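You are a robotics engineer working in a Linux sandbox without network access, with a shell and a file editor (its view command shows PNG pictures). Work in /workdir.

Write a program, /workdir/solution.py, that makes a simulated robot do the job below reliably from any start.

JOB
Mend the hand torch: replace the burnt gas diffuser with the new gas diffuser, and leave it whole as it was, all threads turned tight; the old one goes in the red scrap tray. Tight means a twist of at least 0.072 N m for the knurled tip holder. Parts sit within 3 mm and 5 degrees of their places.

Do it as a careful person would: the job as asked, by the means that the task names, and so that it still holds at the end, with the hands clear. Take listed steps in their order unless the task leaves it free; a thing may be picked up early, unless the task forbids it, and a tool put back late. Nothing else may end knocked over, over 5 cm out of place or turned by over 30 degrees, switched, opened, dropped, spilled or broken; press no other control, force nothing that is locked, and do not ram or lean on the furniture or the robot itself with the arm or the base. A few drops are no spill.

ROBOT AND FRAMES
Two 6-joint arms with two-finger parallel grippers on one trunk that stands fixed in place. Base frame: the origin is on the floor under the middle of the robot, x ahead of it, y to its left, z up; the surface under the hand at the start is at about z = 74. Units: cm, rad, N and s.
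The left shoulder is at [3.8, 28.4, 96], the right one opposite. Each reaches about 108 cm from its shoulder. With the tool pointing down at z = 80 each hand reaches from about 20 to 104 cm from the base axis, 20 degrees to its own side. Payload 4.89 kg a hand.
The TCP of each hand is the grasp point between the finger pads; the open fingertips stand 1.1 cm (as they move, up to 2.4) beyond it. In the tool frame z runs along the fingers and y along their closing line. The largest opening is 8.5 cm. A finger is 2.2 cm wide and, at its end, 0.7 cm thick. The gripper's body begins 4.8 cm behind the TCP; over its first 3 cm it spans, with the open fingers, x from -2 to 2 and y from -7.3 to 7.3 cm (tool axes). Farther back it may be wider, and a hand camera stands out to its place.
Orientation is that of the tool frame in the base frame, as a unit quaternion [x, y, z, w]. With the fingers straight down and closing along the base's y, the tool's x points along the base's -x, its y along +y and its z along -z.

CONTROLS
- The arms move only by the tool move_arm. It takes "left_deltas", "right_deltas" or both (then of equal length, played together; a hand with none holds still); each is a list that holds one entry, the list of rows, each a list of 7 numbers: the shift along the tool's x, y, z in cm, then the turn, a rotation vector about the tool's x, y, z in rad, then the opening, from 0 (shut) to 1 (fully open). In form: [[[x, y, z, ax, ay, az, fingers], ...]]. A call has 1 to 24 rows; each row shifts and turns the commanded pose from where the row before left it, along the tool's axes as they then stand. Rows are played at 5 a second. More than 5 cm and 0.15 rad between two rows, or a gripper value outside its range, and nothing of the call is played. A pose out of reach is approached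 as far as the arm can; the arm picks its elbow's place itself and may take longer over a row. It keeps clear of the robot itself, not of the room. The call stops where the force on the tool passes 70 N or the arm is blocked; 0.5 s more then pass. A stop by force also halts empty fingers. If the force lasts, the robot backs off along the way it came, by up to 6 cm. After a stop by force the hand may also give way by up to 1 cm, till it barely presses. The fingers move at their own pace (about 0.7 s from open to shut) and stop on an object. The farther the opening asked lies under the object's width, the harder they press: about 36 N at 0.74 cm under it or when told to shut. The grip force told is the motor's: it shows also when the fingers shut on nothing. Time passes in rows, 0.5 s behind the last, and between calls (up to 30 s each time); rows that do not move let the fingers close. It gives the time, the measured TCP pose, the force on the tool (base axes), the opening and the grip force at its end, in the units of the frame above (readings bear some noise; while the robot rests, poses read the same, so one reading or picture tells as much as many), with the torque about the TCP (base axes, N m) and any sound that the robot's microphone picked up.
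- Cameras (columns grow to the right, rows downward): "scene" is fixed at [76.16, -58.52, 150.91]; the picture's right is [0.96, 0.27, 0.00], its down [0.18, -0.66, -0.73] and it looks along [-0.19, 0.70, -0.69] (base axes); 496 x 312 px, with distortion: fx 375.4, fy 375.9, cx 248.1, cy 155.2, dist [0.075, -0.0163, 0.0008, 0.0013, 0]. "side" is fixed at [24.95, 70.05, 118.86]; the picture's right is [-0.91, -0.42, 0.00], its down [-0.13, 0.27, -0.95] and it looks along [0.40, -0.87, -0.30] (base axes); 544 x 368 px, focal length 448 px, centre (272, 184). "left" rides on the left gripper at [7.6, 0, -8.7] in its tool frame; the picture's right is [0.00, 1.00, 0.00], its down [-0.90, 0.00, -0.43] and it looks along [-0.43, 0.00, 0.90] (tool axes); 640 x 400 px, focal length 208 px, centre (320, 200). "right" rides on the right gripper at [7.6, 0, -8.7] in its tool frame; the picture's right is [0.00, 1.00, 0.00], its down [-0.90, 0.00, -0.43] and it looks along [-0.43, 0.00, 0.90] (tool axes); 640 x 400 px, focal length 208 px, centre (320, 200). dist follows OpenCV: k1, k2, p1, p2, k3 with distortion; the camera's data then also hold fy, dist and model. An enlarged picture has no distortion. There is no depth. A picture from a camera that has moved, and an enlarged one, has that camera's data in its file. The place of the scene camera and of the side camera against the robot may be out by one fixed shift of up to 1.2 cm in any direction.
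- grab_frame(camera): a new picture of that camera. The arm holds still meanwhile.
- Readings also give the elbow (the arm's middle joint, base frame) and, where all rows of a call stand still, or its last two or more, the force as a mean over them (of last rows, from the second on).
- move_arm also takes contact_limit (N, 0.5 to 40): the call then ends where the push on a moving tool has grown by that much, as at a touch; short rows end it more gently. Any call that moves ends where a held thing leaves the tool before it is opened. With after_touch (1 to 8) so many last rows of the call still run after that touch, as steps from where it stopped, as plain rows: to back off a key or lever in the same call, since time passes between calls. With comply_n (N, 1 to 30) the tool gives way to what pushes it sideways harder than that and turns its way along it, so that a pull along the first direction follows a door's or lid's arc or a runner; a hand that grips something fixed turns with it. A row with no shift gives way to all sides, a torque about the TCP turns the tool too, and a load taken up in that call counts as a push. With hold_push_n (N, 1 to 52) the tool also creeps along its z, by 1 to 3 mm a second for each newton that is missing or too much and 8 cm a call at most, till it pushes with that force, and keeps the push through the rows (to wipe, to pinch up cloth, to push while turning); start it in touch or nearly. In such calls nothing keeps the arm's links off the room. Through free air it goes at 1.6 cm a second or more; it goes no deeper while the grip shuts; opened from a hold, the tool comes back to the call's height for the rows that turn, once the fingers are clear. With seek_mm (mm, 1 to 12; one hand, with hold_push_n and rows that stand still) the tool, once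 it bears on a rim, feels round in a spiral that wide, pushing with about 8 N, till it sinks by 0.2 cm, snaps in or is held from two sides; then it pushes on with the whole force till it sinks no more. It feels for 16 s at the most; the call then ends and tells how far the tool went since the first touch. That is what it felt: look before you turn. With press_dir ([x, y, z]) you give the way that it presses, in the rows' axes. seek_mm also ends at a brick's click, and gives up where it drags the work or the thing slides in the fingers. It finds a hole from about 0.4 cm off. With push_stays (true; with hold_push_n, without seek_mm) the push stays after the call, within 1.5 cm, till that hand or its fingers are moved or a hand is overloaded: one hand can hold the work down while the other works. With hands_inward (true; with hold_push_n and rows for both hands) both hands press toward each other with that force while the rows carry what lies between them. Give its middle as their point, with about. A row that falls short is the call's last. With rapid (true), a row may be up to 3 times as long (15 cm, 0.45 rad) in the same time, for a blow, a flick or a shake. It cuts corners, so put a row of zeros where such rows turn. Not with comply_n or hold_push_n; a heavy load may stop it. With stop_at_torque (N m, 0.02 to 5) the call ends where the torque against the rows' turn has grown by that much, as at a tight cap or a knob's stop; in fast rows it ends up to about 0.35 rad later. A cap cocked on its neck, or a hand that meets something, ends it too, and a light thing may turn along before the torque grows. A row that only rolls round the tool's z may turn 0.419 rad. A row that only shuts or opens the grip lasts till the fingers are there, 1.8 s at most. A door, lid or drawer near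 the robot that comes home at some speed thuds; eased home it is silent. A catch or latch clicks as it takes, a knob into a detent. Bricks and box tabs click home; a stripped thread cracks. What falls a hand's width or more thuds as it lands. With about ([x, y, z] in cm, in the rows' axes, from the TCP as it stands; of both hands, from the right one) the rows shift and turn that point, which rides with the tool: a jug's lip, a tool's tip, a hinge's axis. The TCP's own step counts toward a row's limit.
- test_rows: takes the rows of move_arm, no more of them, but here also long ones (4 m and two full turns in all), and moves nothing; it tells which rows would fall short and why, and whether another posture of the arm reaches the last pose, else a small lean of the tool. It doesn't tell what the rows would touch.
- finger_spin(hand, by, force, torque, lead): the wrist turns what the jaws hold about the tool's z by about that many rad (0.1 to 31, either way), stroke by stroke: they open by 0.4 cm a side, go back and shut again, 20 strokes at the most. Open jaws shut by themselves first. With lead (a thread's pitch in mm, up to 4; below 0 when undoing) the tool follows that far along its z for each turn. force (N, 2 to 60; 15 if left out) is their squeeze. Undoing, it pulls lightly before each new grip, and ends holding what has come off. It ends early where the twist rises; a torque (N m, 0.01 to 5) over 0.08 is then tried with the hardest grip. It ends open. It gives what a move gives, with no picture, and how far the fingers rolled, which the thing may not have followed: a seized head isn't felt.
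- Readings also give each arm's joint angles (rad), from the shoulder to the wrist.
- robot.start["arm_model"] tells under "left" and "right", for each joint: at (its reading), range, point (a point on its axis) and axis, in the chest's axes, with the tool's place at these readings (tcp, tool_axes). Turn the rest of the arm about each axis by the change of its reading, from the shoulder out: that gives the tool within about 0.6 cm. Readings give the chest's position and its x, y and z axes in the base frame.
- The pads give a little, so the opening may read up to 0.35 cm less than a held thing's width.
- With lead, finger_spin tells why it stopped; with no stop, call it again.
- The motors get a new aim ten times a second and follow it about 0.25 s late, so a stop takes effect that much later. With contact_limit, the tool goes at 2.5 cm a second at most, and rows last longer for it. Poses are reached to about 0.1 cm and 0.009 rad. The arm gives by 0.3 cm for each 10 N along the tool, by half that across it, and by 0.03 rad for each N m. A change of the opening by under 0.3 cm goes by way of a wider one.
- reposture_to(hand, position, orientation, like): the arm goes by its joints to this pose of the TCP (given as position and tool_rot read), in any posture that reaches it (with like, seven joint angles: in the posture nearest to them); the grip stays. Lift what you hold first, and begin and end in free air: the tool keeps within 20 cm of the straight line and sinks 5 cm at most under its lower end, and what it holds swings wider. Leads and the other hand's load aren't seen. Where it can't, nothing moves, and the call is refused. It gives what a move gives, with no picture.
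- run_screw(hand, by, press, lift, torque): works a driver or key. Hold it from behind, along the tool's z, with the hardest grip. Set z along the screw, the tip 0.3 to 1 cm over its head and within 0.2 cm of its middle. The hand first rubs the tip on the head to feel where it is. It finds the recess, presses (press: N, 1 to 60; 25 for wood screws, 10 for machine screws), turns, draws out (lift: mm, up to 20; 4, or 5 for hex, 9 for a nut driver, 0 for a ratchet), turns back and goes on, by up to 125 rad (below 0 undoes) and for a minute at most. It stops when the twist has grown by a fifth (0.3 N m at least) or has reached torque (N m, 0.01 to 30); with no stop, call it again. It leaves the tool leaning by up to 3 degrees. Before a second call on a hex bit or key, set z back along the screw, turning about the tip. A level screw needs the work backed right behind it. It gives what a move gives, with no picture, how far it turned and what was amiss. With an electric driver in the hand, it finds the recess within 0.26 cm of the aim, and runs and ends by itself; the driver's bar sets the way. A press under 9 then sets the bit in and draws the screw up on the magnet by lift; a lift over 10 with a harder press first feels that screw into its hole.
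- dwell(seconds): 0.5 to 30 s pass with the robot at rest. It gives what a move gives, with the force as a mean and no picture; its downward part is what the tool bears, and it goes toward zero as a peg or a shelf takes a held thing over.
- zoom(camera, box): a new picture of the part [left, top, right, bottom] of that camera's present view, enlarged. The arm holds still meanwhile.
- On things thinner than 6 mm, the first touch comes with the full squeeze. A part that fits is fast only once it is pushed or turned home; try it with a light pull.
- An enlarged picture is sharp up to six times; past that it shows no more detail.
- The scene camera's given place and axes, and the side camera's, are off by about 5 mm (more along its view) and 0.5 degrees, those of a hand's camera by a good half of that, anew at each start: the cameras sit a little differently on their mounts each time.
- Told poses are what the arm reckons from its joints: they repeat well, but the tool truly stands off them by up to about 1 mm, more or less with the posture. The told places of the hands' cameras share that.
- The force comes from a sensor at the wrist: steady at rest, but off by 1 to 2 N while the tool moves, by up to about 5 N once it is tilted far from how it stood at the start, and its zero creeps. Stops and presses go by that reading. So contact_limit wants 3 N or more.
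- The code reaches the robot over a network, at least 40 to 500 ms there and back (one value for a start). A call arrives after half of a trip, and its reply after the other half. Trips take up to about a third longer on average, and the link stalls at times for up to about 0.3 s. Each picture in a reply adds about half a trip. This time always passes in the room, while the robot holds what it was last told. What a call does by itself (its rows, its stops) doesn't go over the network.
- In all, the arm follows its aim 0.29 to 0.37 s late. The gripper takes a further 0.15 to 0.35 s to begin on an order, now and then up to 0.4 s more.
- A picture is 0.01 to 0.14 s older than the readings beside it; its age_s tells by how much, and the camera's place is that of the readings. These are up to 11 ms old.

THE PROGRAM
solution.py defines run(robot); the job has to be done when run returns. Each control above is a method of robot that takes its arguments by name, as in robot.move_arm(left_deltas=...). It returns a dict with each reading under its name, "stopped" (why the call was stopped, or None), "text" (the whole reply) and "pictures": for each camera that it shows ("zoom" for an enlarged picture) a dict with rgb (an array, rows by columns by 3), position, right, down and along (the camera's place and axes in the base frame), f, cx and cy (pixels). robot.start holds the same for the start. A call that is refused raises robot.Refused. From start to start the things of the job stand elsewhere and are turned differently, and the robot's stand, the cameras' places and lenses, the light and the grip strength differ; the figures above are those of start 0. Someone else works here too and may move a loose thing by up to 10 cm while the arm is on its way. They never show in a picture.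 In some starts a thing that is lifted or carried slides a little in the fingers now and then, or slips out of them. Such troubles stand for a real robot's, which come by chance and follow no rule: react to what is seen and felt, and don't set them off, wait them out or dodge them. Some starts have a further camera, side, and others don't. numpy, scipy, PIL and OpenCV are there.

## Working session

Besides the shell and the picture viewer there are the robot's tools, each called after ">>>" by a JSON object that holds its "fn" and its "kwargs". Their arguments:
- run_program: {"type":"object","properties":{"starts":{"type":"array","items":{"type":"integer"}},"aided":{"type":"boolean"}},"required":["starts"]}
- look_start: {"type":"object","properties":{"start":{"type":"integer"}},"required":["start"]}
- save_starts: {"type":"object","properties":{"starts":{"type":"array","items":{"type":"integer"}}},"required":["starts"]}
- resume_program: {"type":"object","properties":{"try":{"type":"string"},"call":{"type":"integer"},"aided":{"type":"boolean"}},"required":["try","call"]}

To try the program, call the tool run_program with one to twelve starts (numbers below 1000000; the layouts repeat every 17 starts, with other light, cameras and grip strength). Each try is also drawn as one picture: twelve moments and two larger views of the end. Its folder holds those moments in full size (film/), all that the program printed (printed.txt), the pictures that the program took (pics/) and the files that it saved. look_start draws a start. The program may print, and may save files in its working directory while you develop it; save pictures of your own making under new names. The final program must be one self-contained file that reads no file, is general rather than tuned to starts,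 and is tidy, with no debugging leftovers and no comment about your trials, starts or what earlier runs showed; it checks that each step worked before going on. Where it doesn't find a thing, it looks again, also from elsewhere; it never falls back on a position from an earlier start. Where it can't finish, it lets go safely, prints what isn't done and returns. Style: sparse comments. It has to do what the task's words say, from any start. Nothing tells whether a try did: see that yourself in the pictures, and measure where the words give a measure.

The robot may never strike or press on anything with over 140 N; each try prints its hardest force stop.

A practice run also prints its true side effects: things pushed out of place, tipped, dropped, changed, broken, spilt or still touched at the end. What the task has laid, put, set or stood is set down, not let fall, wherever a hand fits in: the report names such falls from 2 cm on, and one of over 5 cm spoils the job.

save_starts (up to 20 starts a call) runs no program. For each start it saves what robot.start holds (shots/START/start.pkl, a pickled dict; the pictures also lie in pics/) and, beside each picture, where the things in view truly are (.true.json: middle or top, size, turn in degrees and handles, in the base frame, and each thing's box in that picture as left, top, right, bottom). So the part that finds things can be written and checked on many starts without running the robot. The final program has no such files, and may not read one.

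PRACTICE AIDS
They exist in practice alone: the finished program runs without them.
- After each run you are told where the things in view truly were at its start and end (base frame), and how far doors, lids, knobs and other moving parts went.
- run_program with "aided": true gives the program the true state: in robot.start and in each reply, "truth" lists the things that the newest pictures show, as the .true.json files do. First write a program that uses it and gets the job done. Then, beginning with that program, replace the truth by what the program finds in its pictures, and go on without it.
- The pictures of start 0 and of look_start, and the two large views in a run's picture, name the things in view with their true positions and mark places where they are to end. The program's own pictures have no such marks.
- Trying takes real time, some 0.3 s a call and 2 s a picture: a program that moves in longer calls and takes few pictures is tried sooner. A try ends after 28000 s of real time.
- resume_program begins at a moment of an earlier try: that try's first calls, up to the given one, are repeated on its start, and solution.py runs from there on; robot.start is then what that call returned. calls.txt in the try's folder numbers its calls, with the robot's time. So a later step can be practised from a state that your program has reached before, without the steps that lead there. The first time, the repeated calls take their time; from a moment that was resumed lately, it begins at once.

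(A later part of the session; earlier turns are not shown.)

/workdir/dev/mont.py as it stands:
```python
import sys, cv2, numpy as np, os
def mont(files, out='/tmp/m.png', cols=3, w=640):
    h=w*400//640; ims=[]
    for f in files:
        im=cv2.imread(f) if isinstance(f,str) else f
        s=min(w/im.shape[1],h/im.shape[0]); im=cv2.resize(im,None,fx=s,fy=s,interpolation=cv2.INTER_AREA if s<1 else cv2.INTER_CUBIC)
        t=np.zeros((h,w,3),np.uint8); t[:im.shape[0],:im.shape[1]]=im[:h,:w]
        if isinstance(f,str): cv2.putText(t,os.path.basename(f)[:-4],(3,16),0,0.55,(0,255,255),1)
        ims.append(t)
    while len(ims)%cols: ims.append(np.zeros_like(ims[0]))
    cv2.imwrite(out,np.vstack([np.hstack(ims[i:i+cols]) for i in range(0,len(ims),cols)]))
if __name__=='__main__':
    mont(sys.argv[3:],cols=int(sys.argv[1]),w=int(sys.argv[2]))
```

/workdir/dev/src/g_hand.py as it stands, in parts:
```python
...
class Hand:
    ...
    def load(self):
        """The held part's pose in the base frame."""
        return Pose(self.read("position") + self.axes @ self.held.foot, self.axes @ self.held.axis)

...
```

```bash
cd /workdir; cut -c1-240 runs/014_start0/printed.txt | head -50; echo ......; cut -c1-240 runs/014_start1/printed.txt | head -150
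```

```text
[0 #0] STEP prepare
[2 #1]   place cradle [65.05  0.   74.  ] 91 0.74
[2 #1]   place tray [53.45 12.1  74.  ] 269 0.9
[2 #1]   place peg plate [54.8  -8.75 74.  ] 90 0.97
[2 #1]   place leaflet [82.4  -1.55 74.  ] -3 0.81
[38 #24] mount 8 [65.43 -0.09 93.27] [-0.04  0.03  0.46] [-0.2  -2.02  1.98] 0.019
[38 #24]   place cradle [65.25 -0.4  74.07] 90 0.69
[38 #24]   place tray [53.6  11.75 74.07] 270 0.92
[38 #24]   place peg plate [54.85 -9.15 74.07] 90 1.0
[38 #24]   place leaflet [82.4  -1.4  74.07] -4 0.76
[46 #26]   look {'cradle': (65.4, -0.1, 90), 'tray': (53.8, 11.2, 90), 'peg plate': (55.0, -9.2, 90), 'leaflet': (82.4, -1.8, 356)}
[46 #27]   identify new gas diffuser [63.25 -9.5  74.07] 0.94 [63.23 -9.54 75.04] [-0. -0.  1.]
[50 #29]   identify new gas diffuser [63.23 -9.54 74.07] 0.92 [63.19 -9.55 75.06] [-0.01 -0.01  1.  ]
[53 #31]  triangulate new gas diffuser 0.94 [63.2  -9.54 75.03] [-0.  0.  1.] truth (array([63.3, -9.5, 75. ]), 0)
[53 #31] located new gas diffuser [63.2  -9.54 75.03] [0. 0. 1.]
[53 #31] STEP <lambda>
[74 #42]  grip gas shroud True 2.76 35.2 at [65.43 -0.06 90.55] -0.0 0.0 held [ 0.   -0.    5.28]
[76 #43]      move_arm {'contact_limit': 30} p [65.42 -0.06 91.76] F [-0.3 -0.1 -1.2] M [ 0.02 -0.04 -0.01] o 2.76  ['heard: pop'] {}
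[78 #45]   look {'cradle': (65.4, -0.1, 90), 'tray': (53.6, 12.0, 270), 'peg plate': (54.8, -9.0, 89), 'leaflet': (82.4, -1.8, 356)}
[78 #45]  lower at [ 70.   -20.    74.07] 0.0
[84 #47]  held gas shroud 0.76 prior 0.64 truth (array([ 70.1, -20. ,  81. ]), 0) seen [ 69.99 -20.01  81.06] shift [-0.06  0.    0.  ] axis [ 0.  0. -1.] was [ 0.  0. -1.]
[89 #49]      move_arm {'contact_limit': 5.0} p [ 70.   -19.99  79.33] F [0.  0.2 0.9] M [-0.02 -0.01  0.  ] o 2.76 stopped in row 7 (right hand): touch [] {}
[89 #49]  release ('gas shroud', array([ 70.05, -19.99,  74.05]), array([0., 0., 1.])) F [0.  0.2 0.9]
[92 #51] STEP <lambda>
[111 #63]  grip tip holder True 1.64 28.1 at [65.36 -0.05 91.46] 0.0 -0.0 held [-0.06 -0.    2.59]
[177 #64]      finger_spin {'hand': 'right', 'force': 20, 'by': -31, 'lead': -1.25} p [65.44 -0.09 91.82] F [ 0.3  0.  -0.1] M [ 0.    0.05 -0.01] o 2.52  [] {'fingers rolled': -15.708, 'strokes': 6}
[236 #65]      finger_spin {'hand': 'right', 'force': 20, 'by': -31, 'lead': -1.25} p [65.48 -0.09 92.44] F [-0.2  0.2  0.1] M [-0.03 -0.02 -0.02] o 1.64 it has come off its thread and is still held [] {'fingers rolled': -12.566, 'strokes':
[237 #66]  grip tip holder True 1.64 35.8 at [65.48 -0.09 92.43] 3.12 -0.0 held [-0.06 -0.01  2.58]
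[241 #69]   look {'cradle': (65.4, -0.1, 90), 'tray': (54.2, 11.8, 93), 'peg plate': (55.0, -9.0, 90), 'leaflet': (82.4, -1.8, 356)}
[241 #69]  lower at [ 74.   -10.    74.07] 0.0
Trouble: there is no free way for the hand.
[246 #71]   look {'cradle': (65.4, -0.1, 90), 'tray': (54.0, 11.9, 89), 'peg plate': (55.0, -9.0, 90), 'leaflet': (82.4, -1.8, 356)}
[246 #71]  lower at [ 74.   -10.    74.07] 0.0
Trouble: there is no free way for the hand.
[250 #73]   look {'cradle': (65.4, -0.1, 90), 'tray': (54.2, 11.8, 270), 'peg plate': (55.0, -9.0, 90), 'leaflet': (82.4, -1.8, 356)}
[250 #73]  lower at [ 74.   -10.    74.07] 0.0
Trouble: there is no free way for the hand.
[255 #75]   look {'cradle': (65.4, -0.1, 90), 'tray': (54.2, 11.9, 271), 'peg plate': (55.0, -9.0, 89), 'leaflet': (82.4, -1.8, 356)}
[255 #75]  lower at [ 74.   -10.    74.07] 0.0
Trouble: there is no free way for the hand.
[260 #77]   look {'cradle': (65.4, -0.1, 90), 'tray': (54.0, 11.8, 270), 'peg plate': (55.0, -9.0, 90), 'leaflet': (82.0, -1.5, 356)}
[260 #77]  lower at [ 74.   -10.    74.07] 0.0
Trouble: there is no free way for the hand.
[265 #79]   look {'cradle': (65.4, -0.1, 90), 'tray': (53.8, 11.9, 270), 'peg plate': (55.0, -9.0, 90), 'leaflet': (82.0, -1.4, 356)}
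[265 #79]  lower at [ 74.   -10.    74.07] 0.0
Trouble: there is no free way for the hand.
[268 #81]   look {'cradle': (65.4, -0.1, 90), 'tray': (53.8, 11.8, 90), 'peg plate': (55.0, -9.0, 90), 'leaflet': (82.0, -1.6, -4)}
[268 #81]  lower at [ 74.   -10.    74.07] 0.0
Trouble: there is no free way for the hand.
Stopped, as a step failed too often. Not done: unscrew the tip holder; put the burnt gas diffuser in the scrap tray; fit the new gas diffuser; screw the tip holder on tight; press the gas shroud on; check the scrap tray.
......
[0 #0] STEP prepare
[2 #1]   place cradle [60.45 -5.4  74.  ] 90 0.66
[2 #1]   place tray [49.    6.15 74.  ] 90 0.84
[2 #1]   place peg plate [ 50.2  -14.15  74.  ] 90 0.96
[2 #1]   place leaflet [70.65  0.75 74.  ] -3 0.97
[43 #24] mount 8 [60.49 -4.96 93.21] [ 0.04  0.34 -0.31] [ 1.42  3.41 -5.91] 0.009
[43 #24]   place cradle [60.25 -5.25 74.01] 90 0.66
[43 #24]   place tray [48.75  6.85 74.01] 270 0.92
[43 #24]   place peg plate [ 50.   -14.    74.01] 90 1.0
[43 #24]   place leaflet [70.6   0.45 74.01] 359 0.87
[52 #26]   look {'cradle': (60.5, -5.0, 90), 'tray': (48.6, 6.4, 270), 'peg plate': (50.0, -14.0, 90), 'leaflet': (70.5, 0.6, -1)}
[52 #27]   identify new gas diffuser [65.75 -0.5  74.01] 0.73 [65.49 -0.92 75.03] [-0.01 -0.01  1.  ]
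[58 #29]   identify new gas diffuser [65.49 -0.92 74.01] 0.92 [65.54 -0.92 74.99] [ 0. -0.  1.]
[61 #31]  triangulate new gas diffuser 0.45 [65.53 -0.91 74.92] [ 0. -0.  1.] truth (array([65.5, -1. , 75. ]), 0)
[64 #33]   look {'cradle': (60.5, -5.0, 90), 'tray': (48.8, 7.0, 89), 'peg plate': (50.0, -14.0, 90), 'leaflet': (70.6, 0.4, -1)}
[69 #35]   look {'cradle': (60.5, -5.0, 90), 'tray': (48.6, 6.4, 90), 'peg plate': (50.0, -14.0, 90), 'leaflet': (70.6, 0.4, -1)}
[73 #37]   look {'cradle': (60.5, -5.0, 90), 'tray': (48.8, 6.8, 271), 'peg plate': (50.0, -14.0, 90), 'leaflet': (70.6, 0.4, -1)}
[78 #39]   look {'cradle': (60.5, -5.0, 90), 'tray': (48.8, 7.0, 270), 'peg plate': (50.0, -14.0, 90), 'leaflet': (70.8, 0.8, -2)}
[82 #41]   look {'cradle': (60.5, -5.0, 90), 'tray': (48.8, 7.2, 271), 'peg plate': (50.0, -14.0, 90), 'leaflet': (70.8, 0.8, -2)}
[88 #43]   identify new gas diffuser [62.5  -6.96 74.61] 0.51 [63.42 -8.13 75.58] [-0.01  0.97  0.23]
[92 #45]  triangulate new gas diffuser 0.22 [63.53 -7.98 74.7 ] [-0.02 -0.99 -0.11] truth (array([65.5, -1. , 75. ]), 0)
[96 #47]   identify new gas diffuser [58.5  -6.97 74.61] 0.5 [57.58 -8.12 75.58] [0.02 0.97 0.24]
[100 #49]  triangulate new gas diffuser 0.44 [57.46 -7.91 74.51] [0.02 0.98 0.21] truth (array([65.5, -1. , 75. ]), 0)
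[105 #51]   identify new gas diffuser [62.49 -3.46 74.61] 0.28 [63.6  -2.32 75.59] [ 1.    0.07 -0.01]
[109 #53]   identify new gas diffuser [58.49 -3.47 74.61] 0.31 [57.37 -2.4  75.58] [-1.   -0.06 -0.07]
[114 #55]   identify new gas diffuser [62.48  0.04 74.61] 0.3 [63.6   1.2  75.59] [ 0.99 -0.14 -0.08]
[120 #57]   identify new gas diffuser [58.48  0.03 74.61] 0.0 [59.8  -0.42 75.58] [0.96 0.04 0.26]
[126 #59]   identify new gas diffuser [62.47  3.54 74.61] 0.0 [63.62  2.95 75.59] [-1.  -0.   0.1]
[131 #61]   identify new gas diffuser [58.47  3.53 74.61] 0.0 [57.37  2.32 75.59] [1.  0.  0.1]
[135 #63]   identify new gas diffuser [62.46  7.04 74.61] 0.0 [63.78  7.82 75.59] [ 0.98  0.   -0.22]
[139 #65]   identify new gas diffuser [58.46  7.03 74.61] 0.0 [59.07  8.42 75.59] [ 0.32 -0.95 -0.03]
Trouble: the new gas diffuser was not found.
[148 #68]   place cradle [60.5  -5.4  74.01] 90 0.66
[148 #68]   place tray [49.    6.15 74.01] 270 0.84
[148 #68]   place peg plate [ 50.2  -14.15  74.01] 90 0.96
[148 #68]   place leaflet [70.65  0.75 74.01] -3 0.97
[190 #91] mount 8 [60.49 -4.96 93.21] [ 0.08  0.34 -0.29] [ 1.91  1.61 -3.35] 0.008
[190 #91]   place cradle [60.4  -5.2  74.01] 91 0.69
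[190 #91]   place tray [48.75  6.85 74.01] 270 0.92
[190 #91]   place peg plate [ 50.   -14.    74.01] 90 1.0
[190 #91]   place leaflet [70.6   0.4  74.01] 359 0.88
[197 #93]   look {'cradle': (60.5, -5.0, 91), 'tray': (48.8, 6.4, 269), 'peg plate': (50.0, -14.0, 90), 'leaflet': (70.7, 0.9, -2)}
[197 #94]   identify new gas diffuser [66.   -0.5  74.01] 0.73 [65.54 -0.94 75.01] [-0.   -0.01  1.  ]
[202 #96]   identify new gas diffuser [65.54 -0.94 74.01] 0.93 [65.52 -0.91 74.98] [ 0. -0.  1.]
[205 #98]  triangulate new gas diffuser 0.9 [65.52 -0.9  74.95] [ 0. -0.  1.] truth (array([65.5, -1. , 75. ]), 0)
[205 #98] located new gas diffuser [65.52 -0.9  74.95] [0. 0. 1.]
[205 #98] STEP <lambda>
[230 #110]  grip gas shroud True 2.75 37.3 at [60.51 -5.   90.42] -0.01 -0.01 held [0.05 0.01 5.21]
[233 #111]      move_arm {'contact_limit': 30} p [60.49 -4.99 91.58] F [ 1.  -0.2 -0.8] M [0.04 0.12 0.  ] o 2.75  ['heard: pop'] {}
[235 #113]   look {'cradle': (60.5, -5.0, 91), 'tray': (48.8, 7.0, 89), 'peg plate': (50.0, -13.8, 90), 'leaflet': (70.4, 0.8, -2)}
[235 #113]  lower at [ 60.   -16.    74.01] -0.4
[240 #115]  held gas shroud 0.78 prior 0.4 truth (array([ 60.1, -15.9,  81. ]), 1) seen [ 60.02 -15.82  81.01] shift [ 0.08  0.04 -0.  ] axis [-0.01 -0.   -1.  ] was [-0.01 -0.   -1.  ]
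[246 #117]      move_arm {'contact_limit': 5.0} p [ 60.08 -16.11  79.2 ] F [ 0.5 -0.3  1. ] M [0.04 0.07 0.03] o 2.75 stopped in row 7 (right hand): touch [] {}
[246 #117]  release ('gas shroud', array([ 59.99, -16.03,  73.99]), array([ 0., -0.,  1.])) F [ 0.5 -0.3  1. ]
[249 #119] STEP <lambda>
[268 #129]  grip tip holder True 1.64 29.5 at [60.47 -4.99 91.44] 0.0 0.01 held [-0.03  0.01  2.63]
[337 #130]      finger_spin {'hand': 'right', 'force': 20, 'by': -31, 'lead': -1.25} p [60.45 -4.98 91.79] F [ 1.1 -0.2  0.2] M [ 0.02  0.15 -0.01] o 2.52  [] {'fingers rolled': -15.533, 'strokes': 6}
[398 #131]      finger_spin {'hand': 'right', 'force': 20, 'by': -31, 'lead': -1.25} p [60.45 -5.01 92.66] F [ 0.9 -0.2 -0.2] M [0.02 0.1  0.01] o 1.64 it has come off its thread and is still held [] {'fingers rolled': -12.566, 'strokes': 5
[399 #132]  grip tip holder True 1.64 38.0 at [60.44 -5.01 92.65] 2.96 0.01 held [-0.02  0.    2.62]
[404 #135]   look {'cradle': (60.5, -5.0, 91), 'tray': (48.8, 7.0, 89), 'peg plate': (50.0, -14.0, 89), 'leaflet': (70.2, 0.6, -2)}
[404 #135]  lower at [ 62.   -28.    74.01] 0.0
[415 #138]  held tip holder 0.8 prior 0.45 truth (array([ 62. , -27.9,  78.8]), 1) seen [ 62.05 -27.88  78.7 ] shift [-0.07  0.02  0.37] axis [-0.   -0.01 -1.  ] was [ 0.01 -0.   -1.  ]
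[421 #140]      move_arm {'contact_limit': 5.0} p [ 61.93 -28.06  76.86] F [ 1.3 -0.3  0.9] M [0.03 0.16 0.01] o 1.64 stopped in row 7 (right hand): touch [] {}
[421 #140]  release ('tip holder', array([ 62.02, -28.03,  73.87]), array([-0.  , -0.01,  1.  ])) F [ 1.3 -0.3  0.9]
[424 #142] STEP scrap
[448 #154]  grip burnt gas diffuser True 1.95 27.9 at [60.48 -4.94 89.59] -0.0 -0.0 held [0.   0.   2.78]
[456 #158]  lower at [48.4   7.   74.41] 0.0
[459 #160]  held burnt gas diffuser 0.76 prior 0.53 truth (array([48.4,  6.9, 78.4]), 0) seen [48.33  6.97 78.4 ] shift [0.04 0.05 0.  ] axis [-0. -0. -1.] was [-0. -0. -1.]
[464 #162]      move_arm {'contact_limit': 5.0} p [48.39  6.95 77.18] F [ 0.8 -0.3  1.2] M [0.06 0.05 0.03] o 1.95 stopped in row 7 (right hand): touch [] {}
[464 #162]  release ('burnt gas diffuser', array([48.35,  7.02, 74.4 ]), array([ 0.  , -0.01,  1.  ])) F [ 0.8 -0.3  1.2]
[473 #168]   identify burnt gas diffuser [48.35  7.01 74.41] 0.9 [48.4   7.   75.38] [-0.  0.  1.]
[476 #170]  triangulate burnt gas diffuser 0.89 [48.4   7.   75.35] [-0.  0.  1.] truth (array([48.4,  6.9, 75.4]), 0)
[476 #170] located burnt gas diffuser [48.4   7.   75.35] [0. 0. 1.]
[476 #170] STEP fit_diffuser
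[480 #172]   identify new gas diffuser [65.52 -0.9  74.01] 0.0 [65.53 -0.9  74.99] [-0.  0.  1.]
[483 #174]   look {'cradle': (60.5, -5.0, 91), 'tray': (48.8, 7.0, 90), 'peg plate': (50.0, -14.0, 90), 'leaflet': (70.6, 0.4, -1)}
[488 #176]   look {'cradle': (60.5, -5.0, 91), 'tray': (48.8, 7.0, 90), 'peg plate': (50.0, -14.0, 90), 'leaflet': (70.6, 0.6, -2)}
[488 #177]   identify new gas diffuser [65.75 -1.25 74.01] 0.82 [65.51 -0.89 74.99] [-0.    0.01  1.  ]
[494 #179]   identify new gas diffuser [65.51 -0.89 74.01] 0.0 [65.51 -0.87 75.01] [0. 0. 1.]
[498 #181]   look {'cradle': (60.5, -5.0, 91), 'tray': (48.7, 6.4, 90), 'peg plate': (50.0, -14.0, 90), 'leaflet': (70.4, 1.2, -3)}
[503 #183]   look {'cradle': (60.5, -5.0, 91), 'tray': (48.8, 6.8, 91), 'peg plate': (49.8, -14.0, 90), 'leaflet': (70.4, 1.2, -3)}
[507 #185]   look {'cradle': (60.5, -5.0, 91), 'tray': (48.8, 7.2, 90), 'peg plate': (50.0, -14.0, 90), 'leaflet': (70.4, 1.2, -3)}
[513 #187]   look {'cradle': (60.5, -5.0, 91), 'tray': (48.8, 6.4, 91), 'peg plate': (50.0, -14.0, 90), 'leaflet': (70.4, 1.2, -3)}
[518 #189]   identify new gas diffuser [62.51 -6.93 74.61] 0.54 [63.09 -8.1  75.58] [ 0.01 -0.98 -0.21]
[521 #191]  triangulate new gas diffuser 0.47 [63.53 -7.83 74.36] [ 0.   -0.98 -0.21] truth (array([65.5, -1. , 75. ]), 0)
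[523 #193]   identify new gas diffuser [58.51 -6.98 74.61] 0.51 [57.6  -8.09 75.57] [0.02 0.98 0.22]
[527 #195]  triangulate new gas diffuser 0.44 [57.5  -7.9  74.64] [0.02 0.98 0.21] truth (array([65.5, -1. , 75. ]), 0)
[532 #197]   identify new gas diffuser [62.47 -3.43 74.61] 0.26 [63.64 -3.05 75.58] [ 0.98 -0.15 -0.1 ]
[536 #199]   identify new gas diffuser [58.47 -3.48 74.61] 0.31 [57.41 -2.12 75.58] [ 1.   -0.05  0.07]
[541 #201]   identify new gas diffuser [62.43  0.07 74.61] 0.0 [61.26 -0.41 75.59] [-0.95  0.01  0.32]
[545 #203]   identify new gas diffuser [58.43  0.02 74.61] 0.0 [59.77 -0.48 75.59] [ 0.    0.97 -0.26]
[550 #205]   identify new gas diffuser [62.39  3.57 74.61] 0.0 [63.65  1.54 75.59] [ 0.99 -0.13 -0.07]
[553 #207]   identify new gas diffuser [58.39  3.52 74.61] 0.35 [57.34  1.73 75.59] [-0.98  0.   -0.21]
[558 #209]   identify new gas diffuser [62.34  7.06 74.61] 0.37 [63.61  8.08 75.59] [ 1.    0.   -0.01]
[564 #211]  triangulate new gas diffuser 0.18 [63.51  8.14 75.09] [ 1.    0.01 -0.01] truth (array([65.5, -1. , 75. ]), 0)
[567 #213]   identify new gas diffuser [58.34  7.02 74.61] 0.0 [59.08  8.4  75.59] [ 0.31 -0.95  0.  ]
Trouble: the new gas diffuser was not found.
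[575 #217]   look {'cradle': (60.5, -5.0, 91), 'tray': (48.8, 7.0, 270), 'peg plate': (50.0, -14.0, 90), 'leaflet': (70.6, 0.4, -1)}
[575 #218]   identify new gas diffuser [66.   -1.25 74.01] 0.85 [65.49 -0.91 74.99] [-0.  0.  1.]
[580 #220]   identify new gas diffuser [65.49 -0.91 74.01] 0.93 [65.52 -0.89 74.98] [-0.  0.  1.]
[583 #222]  triangulate new gas diffuser 0.91 [65.51 -0.9  74.93] [-0. -0.  1.] truth (array([65.5, -1. , 75. ]), 0)
[583 #222] located new gas diffuser [65.51 -0.9  74.93] [0. 0. 1.]
[596 #227]  grip new gas diffuser True 1.91 29.7 at [65.87 -0.87 76.55] 0.0 -0.0 held [0.37 0.   2.62]
[603 #231]  held new gas diffuser 0.76 prior 0.58 truth (array([60.5, -5. , 92.2]), 0) seen [60.51 -4.91 92.15] shift [-0.05  0.04 -0.  ] axis [-0. -0. -1.] was [-0. -0. -1.]
[615 #236]      move_arm {'contact_limit': 5.0} p [60.78 -4.99 89.35] F [ 0.6 -0.2  1.3] M [0.05 0.06 0.01] o 1.91 stopped in row 15 (right hand): touch [] {}
[615 #236]  release ('new gas diffuser', array([60.48, -4.95, 86.73]), array([-0., -0.,  1.])) F [ 0.6 -0.2  1.3]
[625 #243]   confirm new gas diffuser [60.47 -4.93 86.74] [np.float64(0.82), np.float64(0.79)]
[625 #243]   confirm new gas diffuser [60.47 -4.93 86.78] [np.float64(0.83), np.float64(0.74)]
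[625 #243]   confirm new gas diffuser [60.48 -4.93 87.43] [np.float64(0.49), np.float64(0.48)]
[625 #243] STEP fit_holder
[630 #245]   identify tip holder [ 62.02 -28.04  74.01] 0.81 [ 61.94 -28.02  76.08] [0. 0. 1.]
[633 #247]  triangulate tip holder 0.77 [ 61.94 -28.01  76.1 ] [-0.  0.  1.] truth (array([ 62. , -28.1,  76.1]), 0)
[633 #247] located tip holder [ 61.94 -28.01  76.1 ] [0. 0. 1.]
[644 #252]  grip tip holder True 1.64 27.6 at [ 61.97 -28.02  76.74] -0.0 0.0 held [0.03 0.   2.73]
[652 #256]  held tip holder 0.79 prior 0.51 truth (array([60.5, -4.9, 93.3]), 0) seen [60.47 -4.85 93.27] shift [0.02 0.09 0.  ] axis [ 0.  0. -1.] was [ 0.  0. -1.]
[662 #261]      move_arm {'contact_limit': 5.0} p [60.5  -5.02 92.03] F [ 0.3 -0.2  0.6] M [ 0.12  0.   -0.01] o 1.64 stopped in row 5 (right hand): touch [] {}
[662 #261]  release ('tip holder', array([60.44, -4.92, 89.3 ]), array([-0., -0.,  1.])) F [ 0.3 -0.2  0.6]
[674 #269]  grip tip holder True 1.64 25.7 at [60.44 -5.01 91.98] -0.0 0.01 held [-0.06  0.01  2.67]
[740 #270]      finger_spin {'hand': 'right', 'force': 20, 'by': 31, 'lead': 1.25, 'torque': 0.11} p [60.52 -4.98 91.65] F [ 0.6 -0.4 -0.1] M [ 0.06  0.07 -0.01] o 2.48  [] {'fingers rolled': 17.977, 'strokes': 7}
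[787 #271]      finger_spin {'hand': 'right', 'force': 20, 'by': 31, 'lead': 1.25, 'torque': 0.11} p [60.48 -5.01 91.52] F [ 0.3 -0.3  0.1] M [ 0.03  0.04 -0.01] o 2.48 the twist at the wrist rose to the torque asked for [] {'fingers rolled
[787 #271]  release None F [ 0.3 -0.3  0.1]
[797 #278]   confirm tip holder [60.46 -4.97 88.82] [np.float64(0.78), np.float64(0.77)]
[797 #278]   confirm tip holder [60.46 -4.97 88.83] [np.float64(0.79), np.float64(0.77)]
[797 #278]   confirm tip holder [60.47 -4.97 89.28] [np.float64(0.45), np.float64(0.4)]
[797 #278] STEP fit_shroud
[802 #280]   identify gas shroud [ 60.   -16.03  74.01] 0.89 [ 60.05 -16.05  77.98] [-0.  0.  1.]
[805 #282]  triangulate gas shroud 0.87 [ 60.07 -16.05  77.91] [ 0. -0.  1.] truth (array([ 60.1, -16.1,  78. ]), 0)
[805 #282] located gas shroud [ 60.07 -16.05  77.91] [0. 0. 1.]
[821 #290]  grip gas shroud True 2.75 37.6 at [ 60.08 -15.99  79.  ] 0.79 -0.01 held [0.08 0.01 5.09]
[829 #294]  held gas shroud 0.88 prior 0.54 truth (array([60.4, -5. , 98.6]), 0) seen [60.49 -4.89 98.5 ] shift [-0.02  0.05 -0.  ] axis [-0.01 -0.   -1.  ] was [-0.01 -0.   -1.  ]
[846 #300]      move_arm {'hold_push_n': 20} p [60.59 -5.04 90.2 ] F [-2.2 -4.4 19.3] M [-0.1   0.19 -0.04] o 2.75  ['heard: snap'] {}
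[846 #300]  release ('gas shroud', array([60.56, -4.97, 85.11]), array([-0., -0.,  1.])) F [-2.2 -4.4 19.3]
[857 #307]   confirm gas shroud [60.48 -4.96 85.21] [np.float64(0.82), np.float64(0.8)]
[857 #307]   confirm gas shroud [60.48 -4.96 85.51] [np.float64(0.53), np.float64(0.5)]
[857 #307]   confirm gas shroud [60.48 -4.96 85.7 ] [np.float64(0.46), np.float64(0.46)]
[857 #307] STEP scrap
[863 #311]   identify burnt gas diffuser [48.4   7.   74.41] 0.9 [48.38  7.   75.37] [-0.01 -0.    1.  ]
[866 #313]  triangulate burnt gas diffuser 0.89 [48.39  7.   75.35] [-0.  0.  1.] truth (array([48.4,  6.9, 75.4]), 0)
[866 #313] located burnt gas diffuser [48.39  7.   75.35] [0. 0. 1.]
The torch is mended.
[870 #314] cpu 72
```

```bash
cd /workdir; cut -c1-240 runs/014_start7/printed.txt | head; cut -c1-240 runs/014_start3/printed.txt | head -44; cat runs/014_start7/calls.txt
```

```text
[0 #0] STEP prepare
[2 #1]   place cradle [75.4   0.35 74.  ] 91 0.7
[2 #1]   place tray [63.6  12.15 74.  ] 270 0.91
[2 #1]   place peg plate [65.   -8.85 74.  ] 90 0.91
[2 #1]   place leaflet [82.75 -0.75 74.  ] -2 0.8
Trouble: there is no free way for the hand.
[16 #7]      move_arm {} p [ 75.39  -5.62 112.01] F [ 0.1 -0.4  0.1] M [0.06 0.03 0.01] o 8.52 stopped in row 9 (left hand): the arm was blocked (forearm on something outside) [] {'the left forearm leant on something, up to 33 N': '', 'stop
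Trouble: the hand met something.
[21 #9]      move_arm {} p [ 75.28  -5.58 117.97] F [0.  0.2 0.6] M [-0.02  0.02  0.  ] o 8.52 stopped in row 2 (left hand): the arm was blocked (forearm on something outside) [] {'the left forearm leant on something, up to 33 N': '', 'hard
Trouble: the hand met something.
[0 #0] STEP prepare
[2 #1]   place cradle [69.8 -5.4 74. ] 91 0.71
[2 #1]   place tray [58.1  6.6 74. ] 270 0.86
[2 #1]   place peg plate [ 59.55 -14.2   74.  ] 90 0.93
[2 #1]   place leaflet [ 81.6  -18.35  74.  ] -1 0.64
[39 #24] mount 8 [70.48 -5.11 93.2 ] [0.07 0.17 0.3 ] [1.49 3.49 8.62] 0.005
[39 #24]   place cradle [70.4 -5.4 74. ] 91 0.7
[39 #24]   place tray [58.6  6.6 74. ] 270 0.92
[39 #24]   place peg plate [ 59.85 -14.15  74.  ] 90 1.0
[39 #24]   place leaflet [ 81.9  -18.05  74.  ] -1 0.81
[48 #26]   look {'cradle': (70.5, -5.1, 91), 'tray': (58.7, 6.0, 270), 'peg plate': (59.8, -14.2, 90), 'leaflet': (81.8, -18.0, -1)}
[48 #27]   identify new gas diffuser [ 71.5 -11.   74. ] 0.84 [ 71.54 -10.95  74.98] [ 0.02 -1.    0.03]
[52 #29]   identify new gas diffuser [ 71.54 -10.95  74.  ] 0.85 [ 71.57 -10.91  74.95] [ 0.02 -1.    0.02]
[55 #31]  triangulate new gas diffuser 0.82 [ 71.58 -10.89  74.91] [ 0.02 -1.    0.01] truth (array([ 71.7, -10.8,  74.9]), 90)
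[55 #31] located new gas diffuser [ 71.58 -10.89  74.91] [ 0.02 -1.    0.01]
[55 #31] STEP <lambda>
[72 #39]  grip gas shroud True 2.76 35.0 at [70.5  -5.02 90.41] 0.0 0.0 held [0.02 0.02 5.21]
[74 #40]      move_arm {'contact_limit': 30} p [70.51 -5.09 91.6 ] F [ 0.   0.1 -1.2] M [ 0.05 -0.04 -0.03] o 2.76  ['heard: pop'] {}
[76 #42]   look {'cradle': (70.5, -5.1, 91), 'tray': (58.8, 6.8, 270), 'peg plate': (60.0, -14.2, 90), 'leaflet': (81.8, -18.0, -1)}
[76 #42]  lower at [ 72. -22.  74.] 0.0
[82 #44]  held gas shroud 0.82 prior 0.34 truth (array([ 72.1, -22.1,  81.1]), 0) seen [ 72.07 -22.17  81.06] shift [-0.02 -0.06  0.  ] axis [ 0.   -0.01 -1.  ] was [ 0.   -0.01 -1.  ]
[88 #46]      move_arm {'contact_limit': 5.0} p [ 72.   -21.93  79.19] F [-0.1 -0.4  0.5] M [0.03 0.   0.  ] o 2.76 stopped in row 7 (right hand): touch [] {}
[88 #46]  release ('gas shroud', array([ 72.03, -21.96,  73.98]), array([-0.  , -0.01,  1.  ])) F [-0.1 -0.4  0.5]
[91 #48] STEP <lambda>
[111 #60]  grip tip holder True 1.64 28.4 at [70.5  -5.04 91.51] -0.01 -0.0 held [0.03 0.   2.71]
[177 #61]      finger_spin {'hand': 'right', 'force': 20, 'by': -31, 'lead': -1.25} p [70.47 -5.04 91.87] F [-0.7  0.2 -0.3] M [-0.02 -0.1  -0.01] o 2.51  [] {'fingers rolled': -15.533, 'strokes': 6}
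[236 #62]      finger_spin {'hand': 'right', 'force': 20, 'by': -31, 'lead': -1.25} p [70.47 -4.99 92.53] F [-0.5 -0.3 -0.9] M [ 0.02 -0.07 -0.02] o 1.64 it has come off its thread and is still held [] {'fingers rolled': -12.566, 'strokes':
[237 #63]  grip tip holder True 1.64 36.2 at [70.47 -4.99 92.52] 2.95 -0.0 held [0.03 0.01 2.7 ]
[241 #66]   look {'cradle': (70.5, -5.1, 91), 'tray': (58.8, 6.8, 270), 'peg plate': (60.0, -14.0, 90), 'leaflet': (81.8, -18.0, -1)}
[241 #66]  lower at [ 68. -34.  74.] 0.0
Trouble: there is no free way for the hand.
[246 #68]   look {'cradle': (70.5, -5.1, 91), 'tray': (59.0, 6.8, 93), 'peg plate': (60.0, -14.0, 91), 'leaflet': (81.8, -18.0, -1)}
[246 #68]  lower at [ 68. -34.  74.] 0.0
Trouble: there is no free way for the hand.
[251 #70]   look {'cradle': (70.5, -5.1, 91), 'tray': (59.0, 7.0, 268), 'peg plate': (60.0, -14.0, 90), 'leaflet': (81.8, -18.0, -1)}
[251 #70]  lower at [ 68. -34.  74.] 0.0
Trouble: there is no free way for the hand.
[256 #72]   look {'cradle': (70.5, -5.1, 91), 'tray': (59.0, 7.0, 91), 'peg plate': (60.0, -14.0, 90), 'leaflet': (81.6, -18.2, -1)}
[256 #72]  lower at [ 68. -34.  74.] 0.0
Trouble: there is no free way for the hand.
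[261 #74]   look {'cradle': (70.5, -5.1, 91), 'tray': (58.9, 6.9, 272), 'peg plate': (60.2, -14.0, 90), 'leaflet': (81.6, -18.0, 359)}
[261 #74]  lower at [ 68. -34.  74.] 0.0
Trouble: there is no free way for the hand.
[265 #76]   look {'cradle': (70.5, -5.1, 91), 'tray': (58.8, 6.9, 92), 'peg plate': (60.0, -14.0, 90), 'leaflet': (81.6, -17.7, -1)}
1 2.5 s move_arm
2 8.6 s move_arm
3 8.6 s grab_frame
4 10.6 s move_arm
5 10.6 s grab_frame
6 13.9 s move_arm
7 16.4 s move_arm
8 19.6 s move_arm
9 21.3 s move_arm
10 22.6 s move_arm
11 24.4 s move_arm
12 25.5 s move_arm
13 27.3 s move_arm
14 28.3 s move_arm
15 29.3 s move_arm
16 30.4 s move_arm
17 32.1 s move_arm
18 33.1 s move_arm
```

View /workdir/runs/014_start7/film.png

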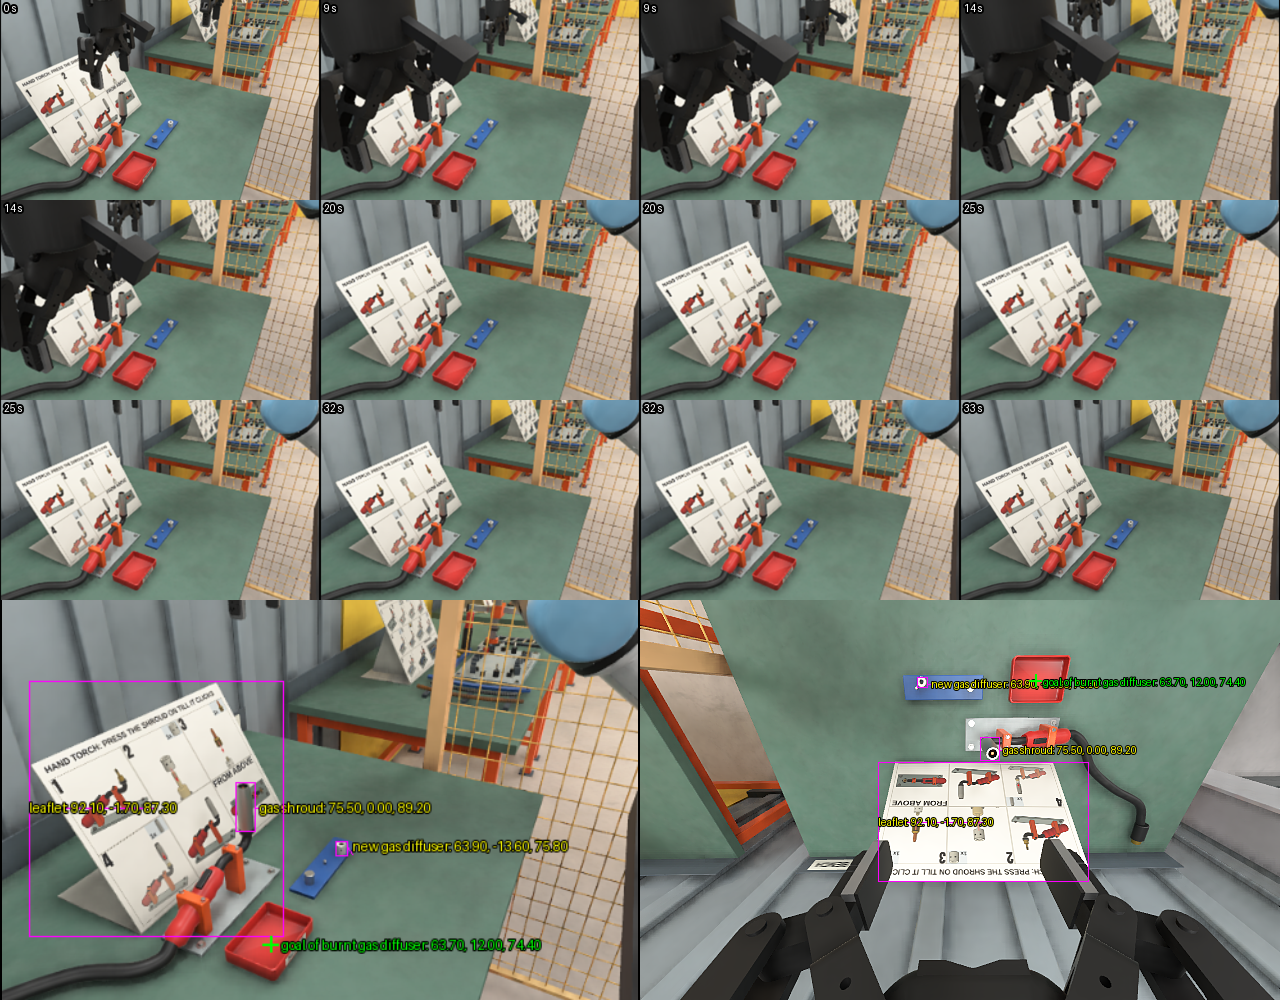

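```bash
cd /workdir; python3 dev/mont.py 3 560 runs/014_start1/d{029_id,031_tri,098_tri,172_id,179_id,191_tri,138_held,222_tri,177_id}.jpg; python3 - <<'E'
import pickle
s=pickle.load(open('/workdir/shots/0/start.pkl','rb'))
m=s['arm_model']['right']; print(m['range']); print(m['point'])
E
```

```text
[[-2.96706, 2.96706], [-1.65806, 1.95477], [0.0, 0.0], [0.03491, 2.86234], [-1.15192, 4.76475], [-2.96706, 2.96706], [-3.05433, 3.05433]]
[[6.0, -42.0, 0.0], [4.45, -28.29, 0.0], [4.45, -28.29, 0.0], [3.93, -41.53, 42.45], [42.35, -37.18, 48.86], [40.93, -24.56, 48.86], [50.87, -23.44, 38.86]]
```

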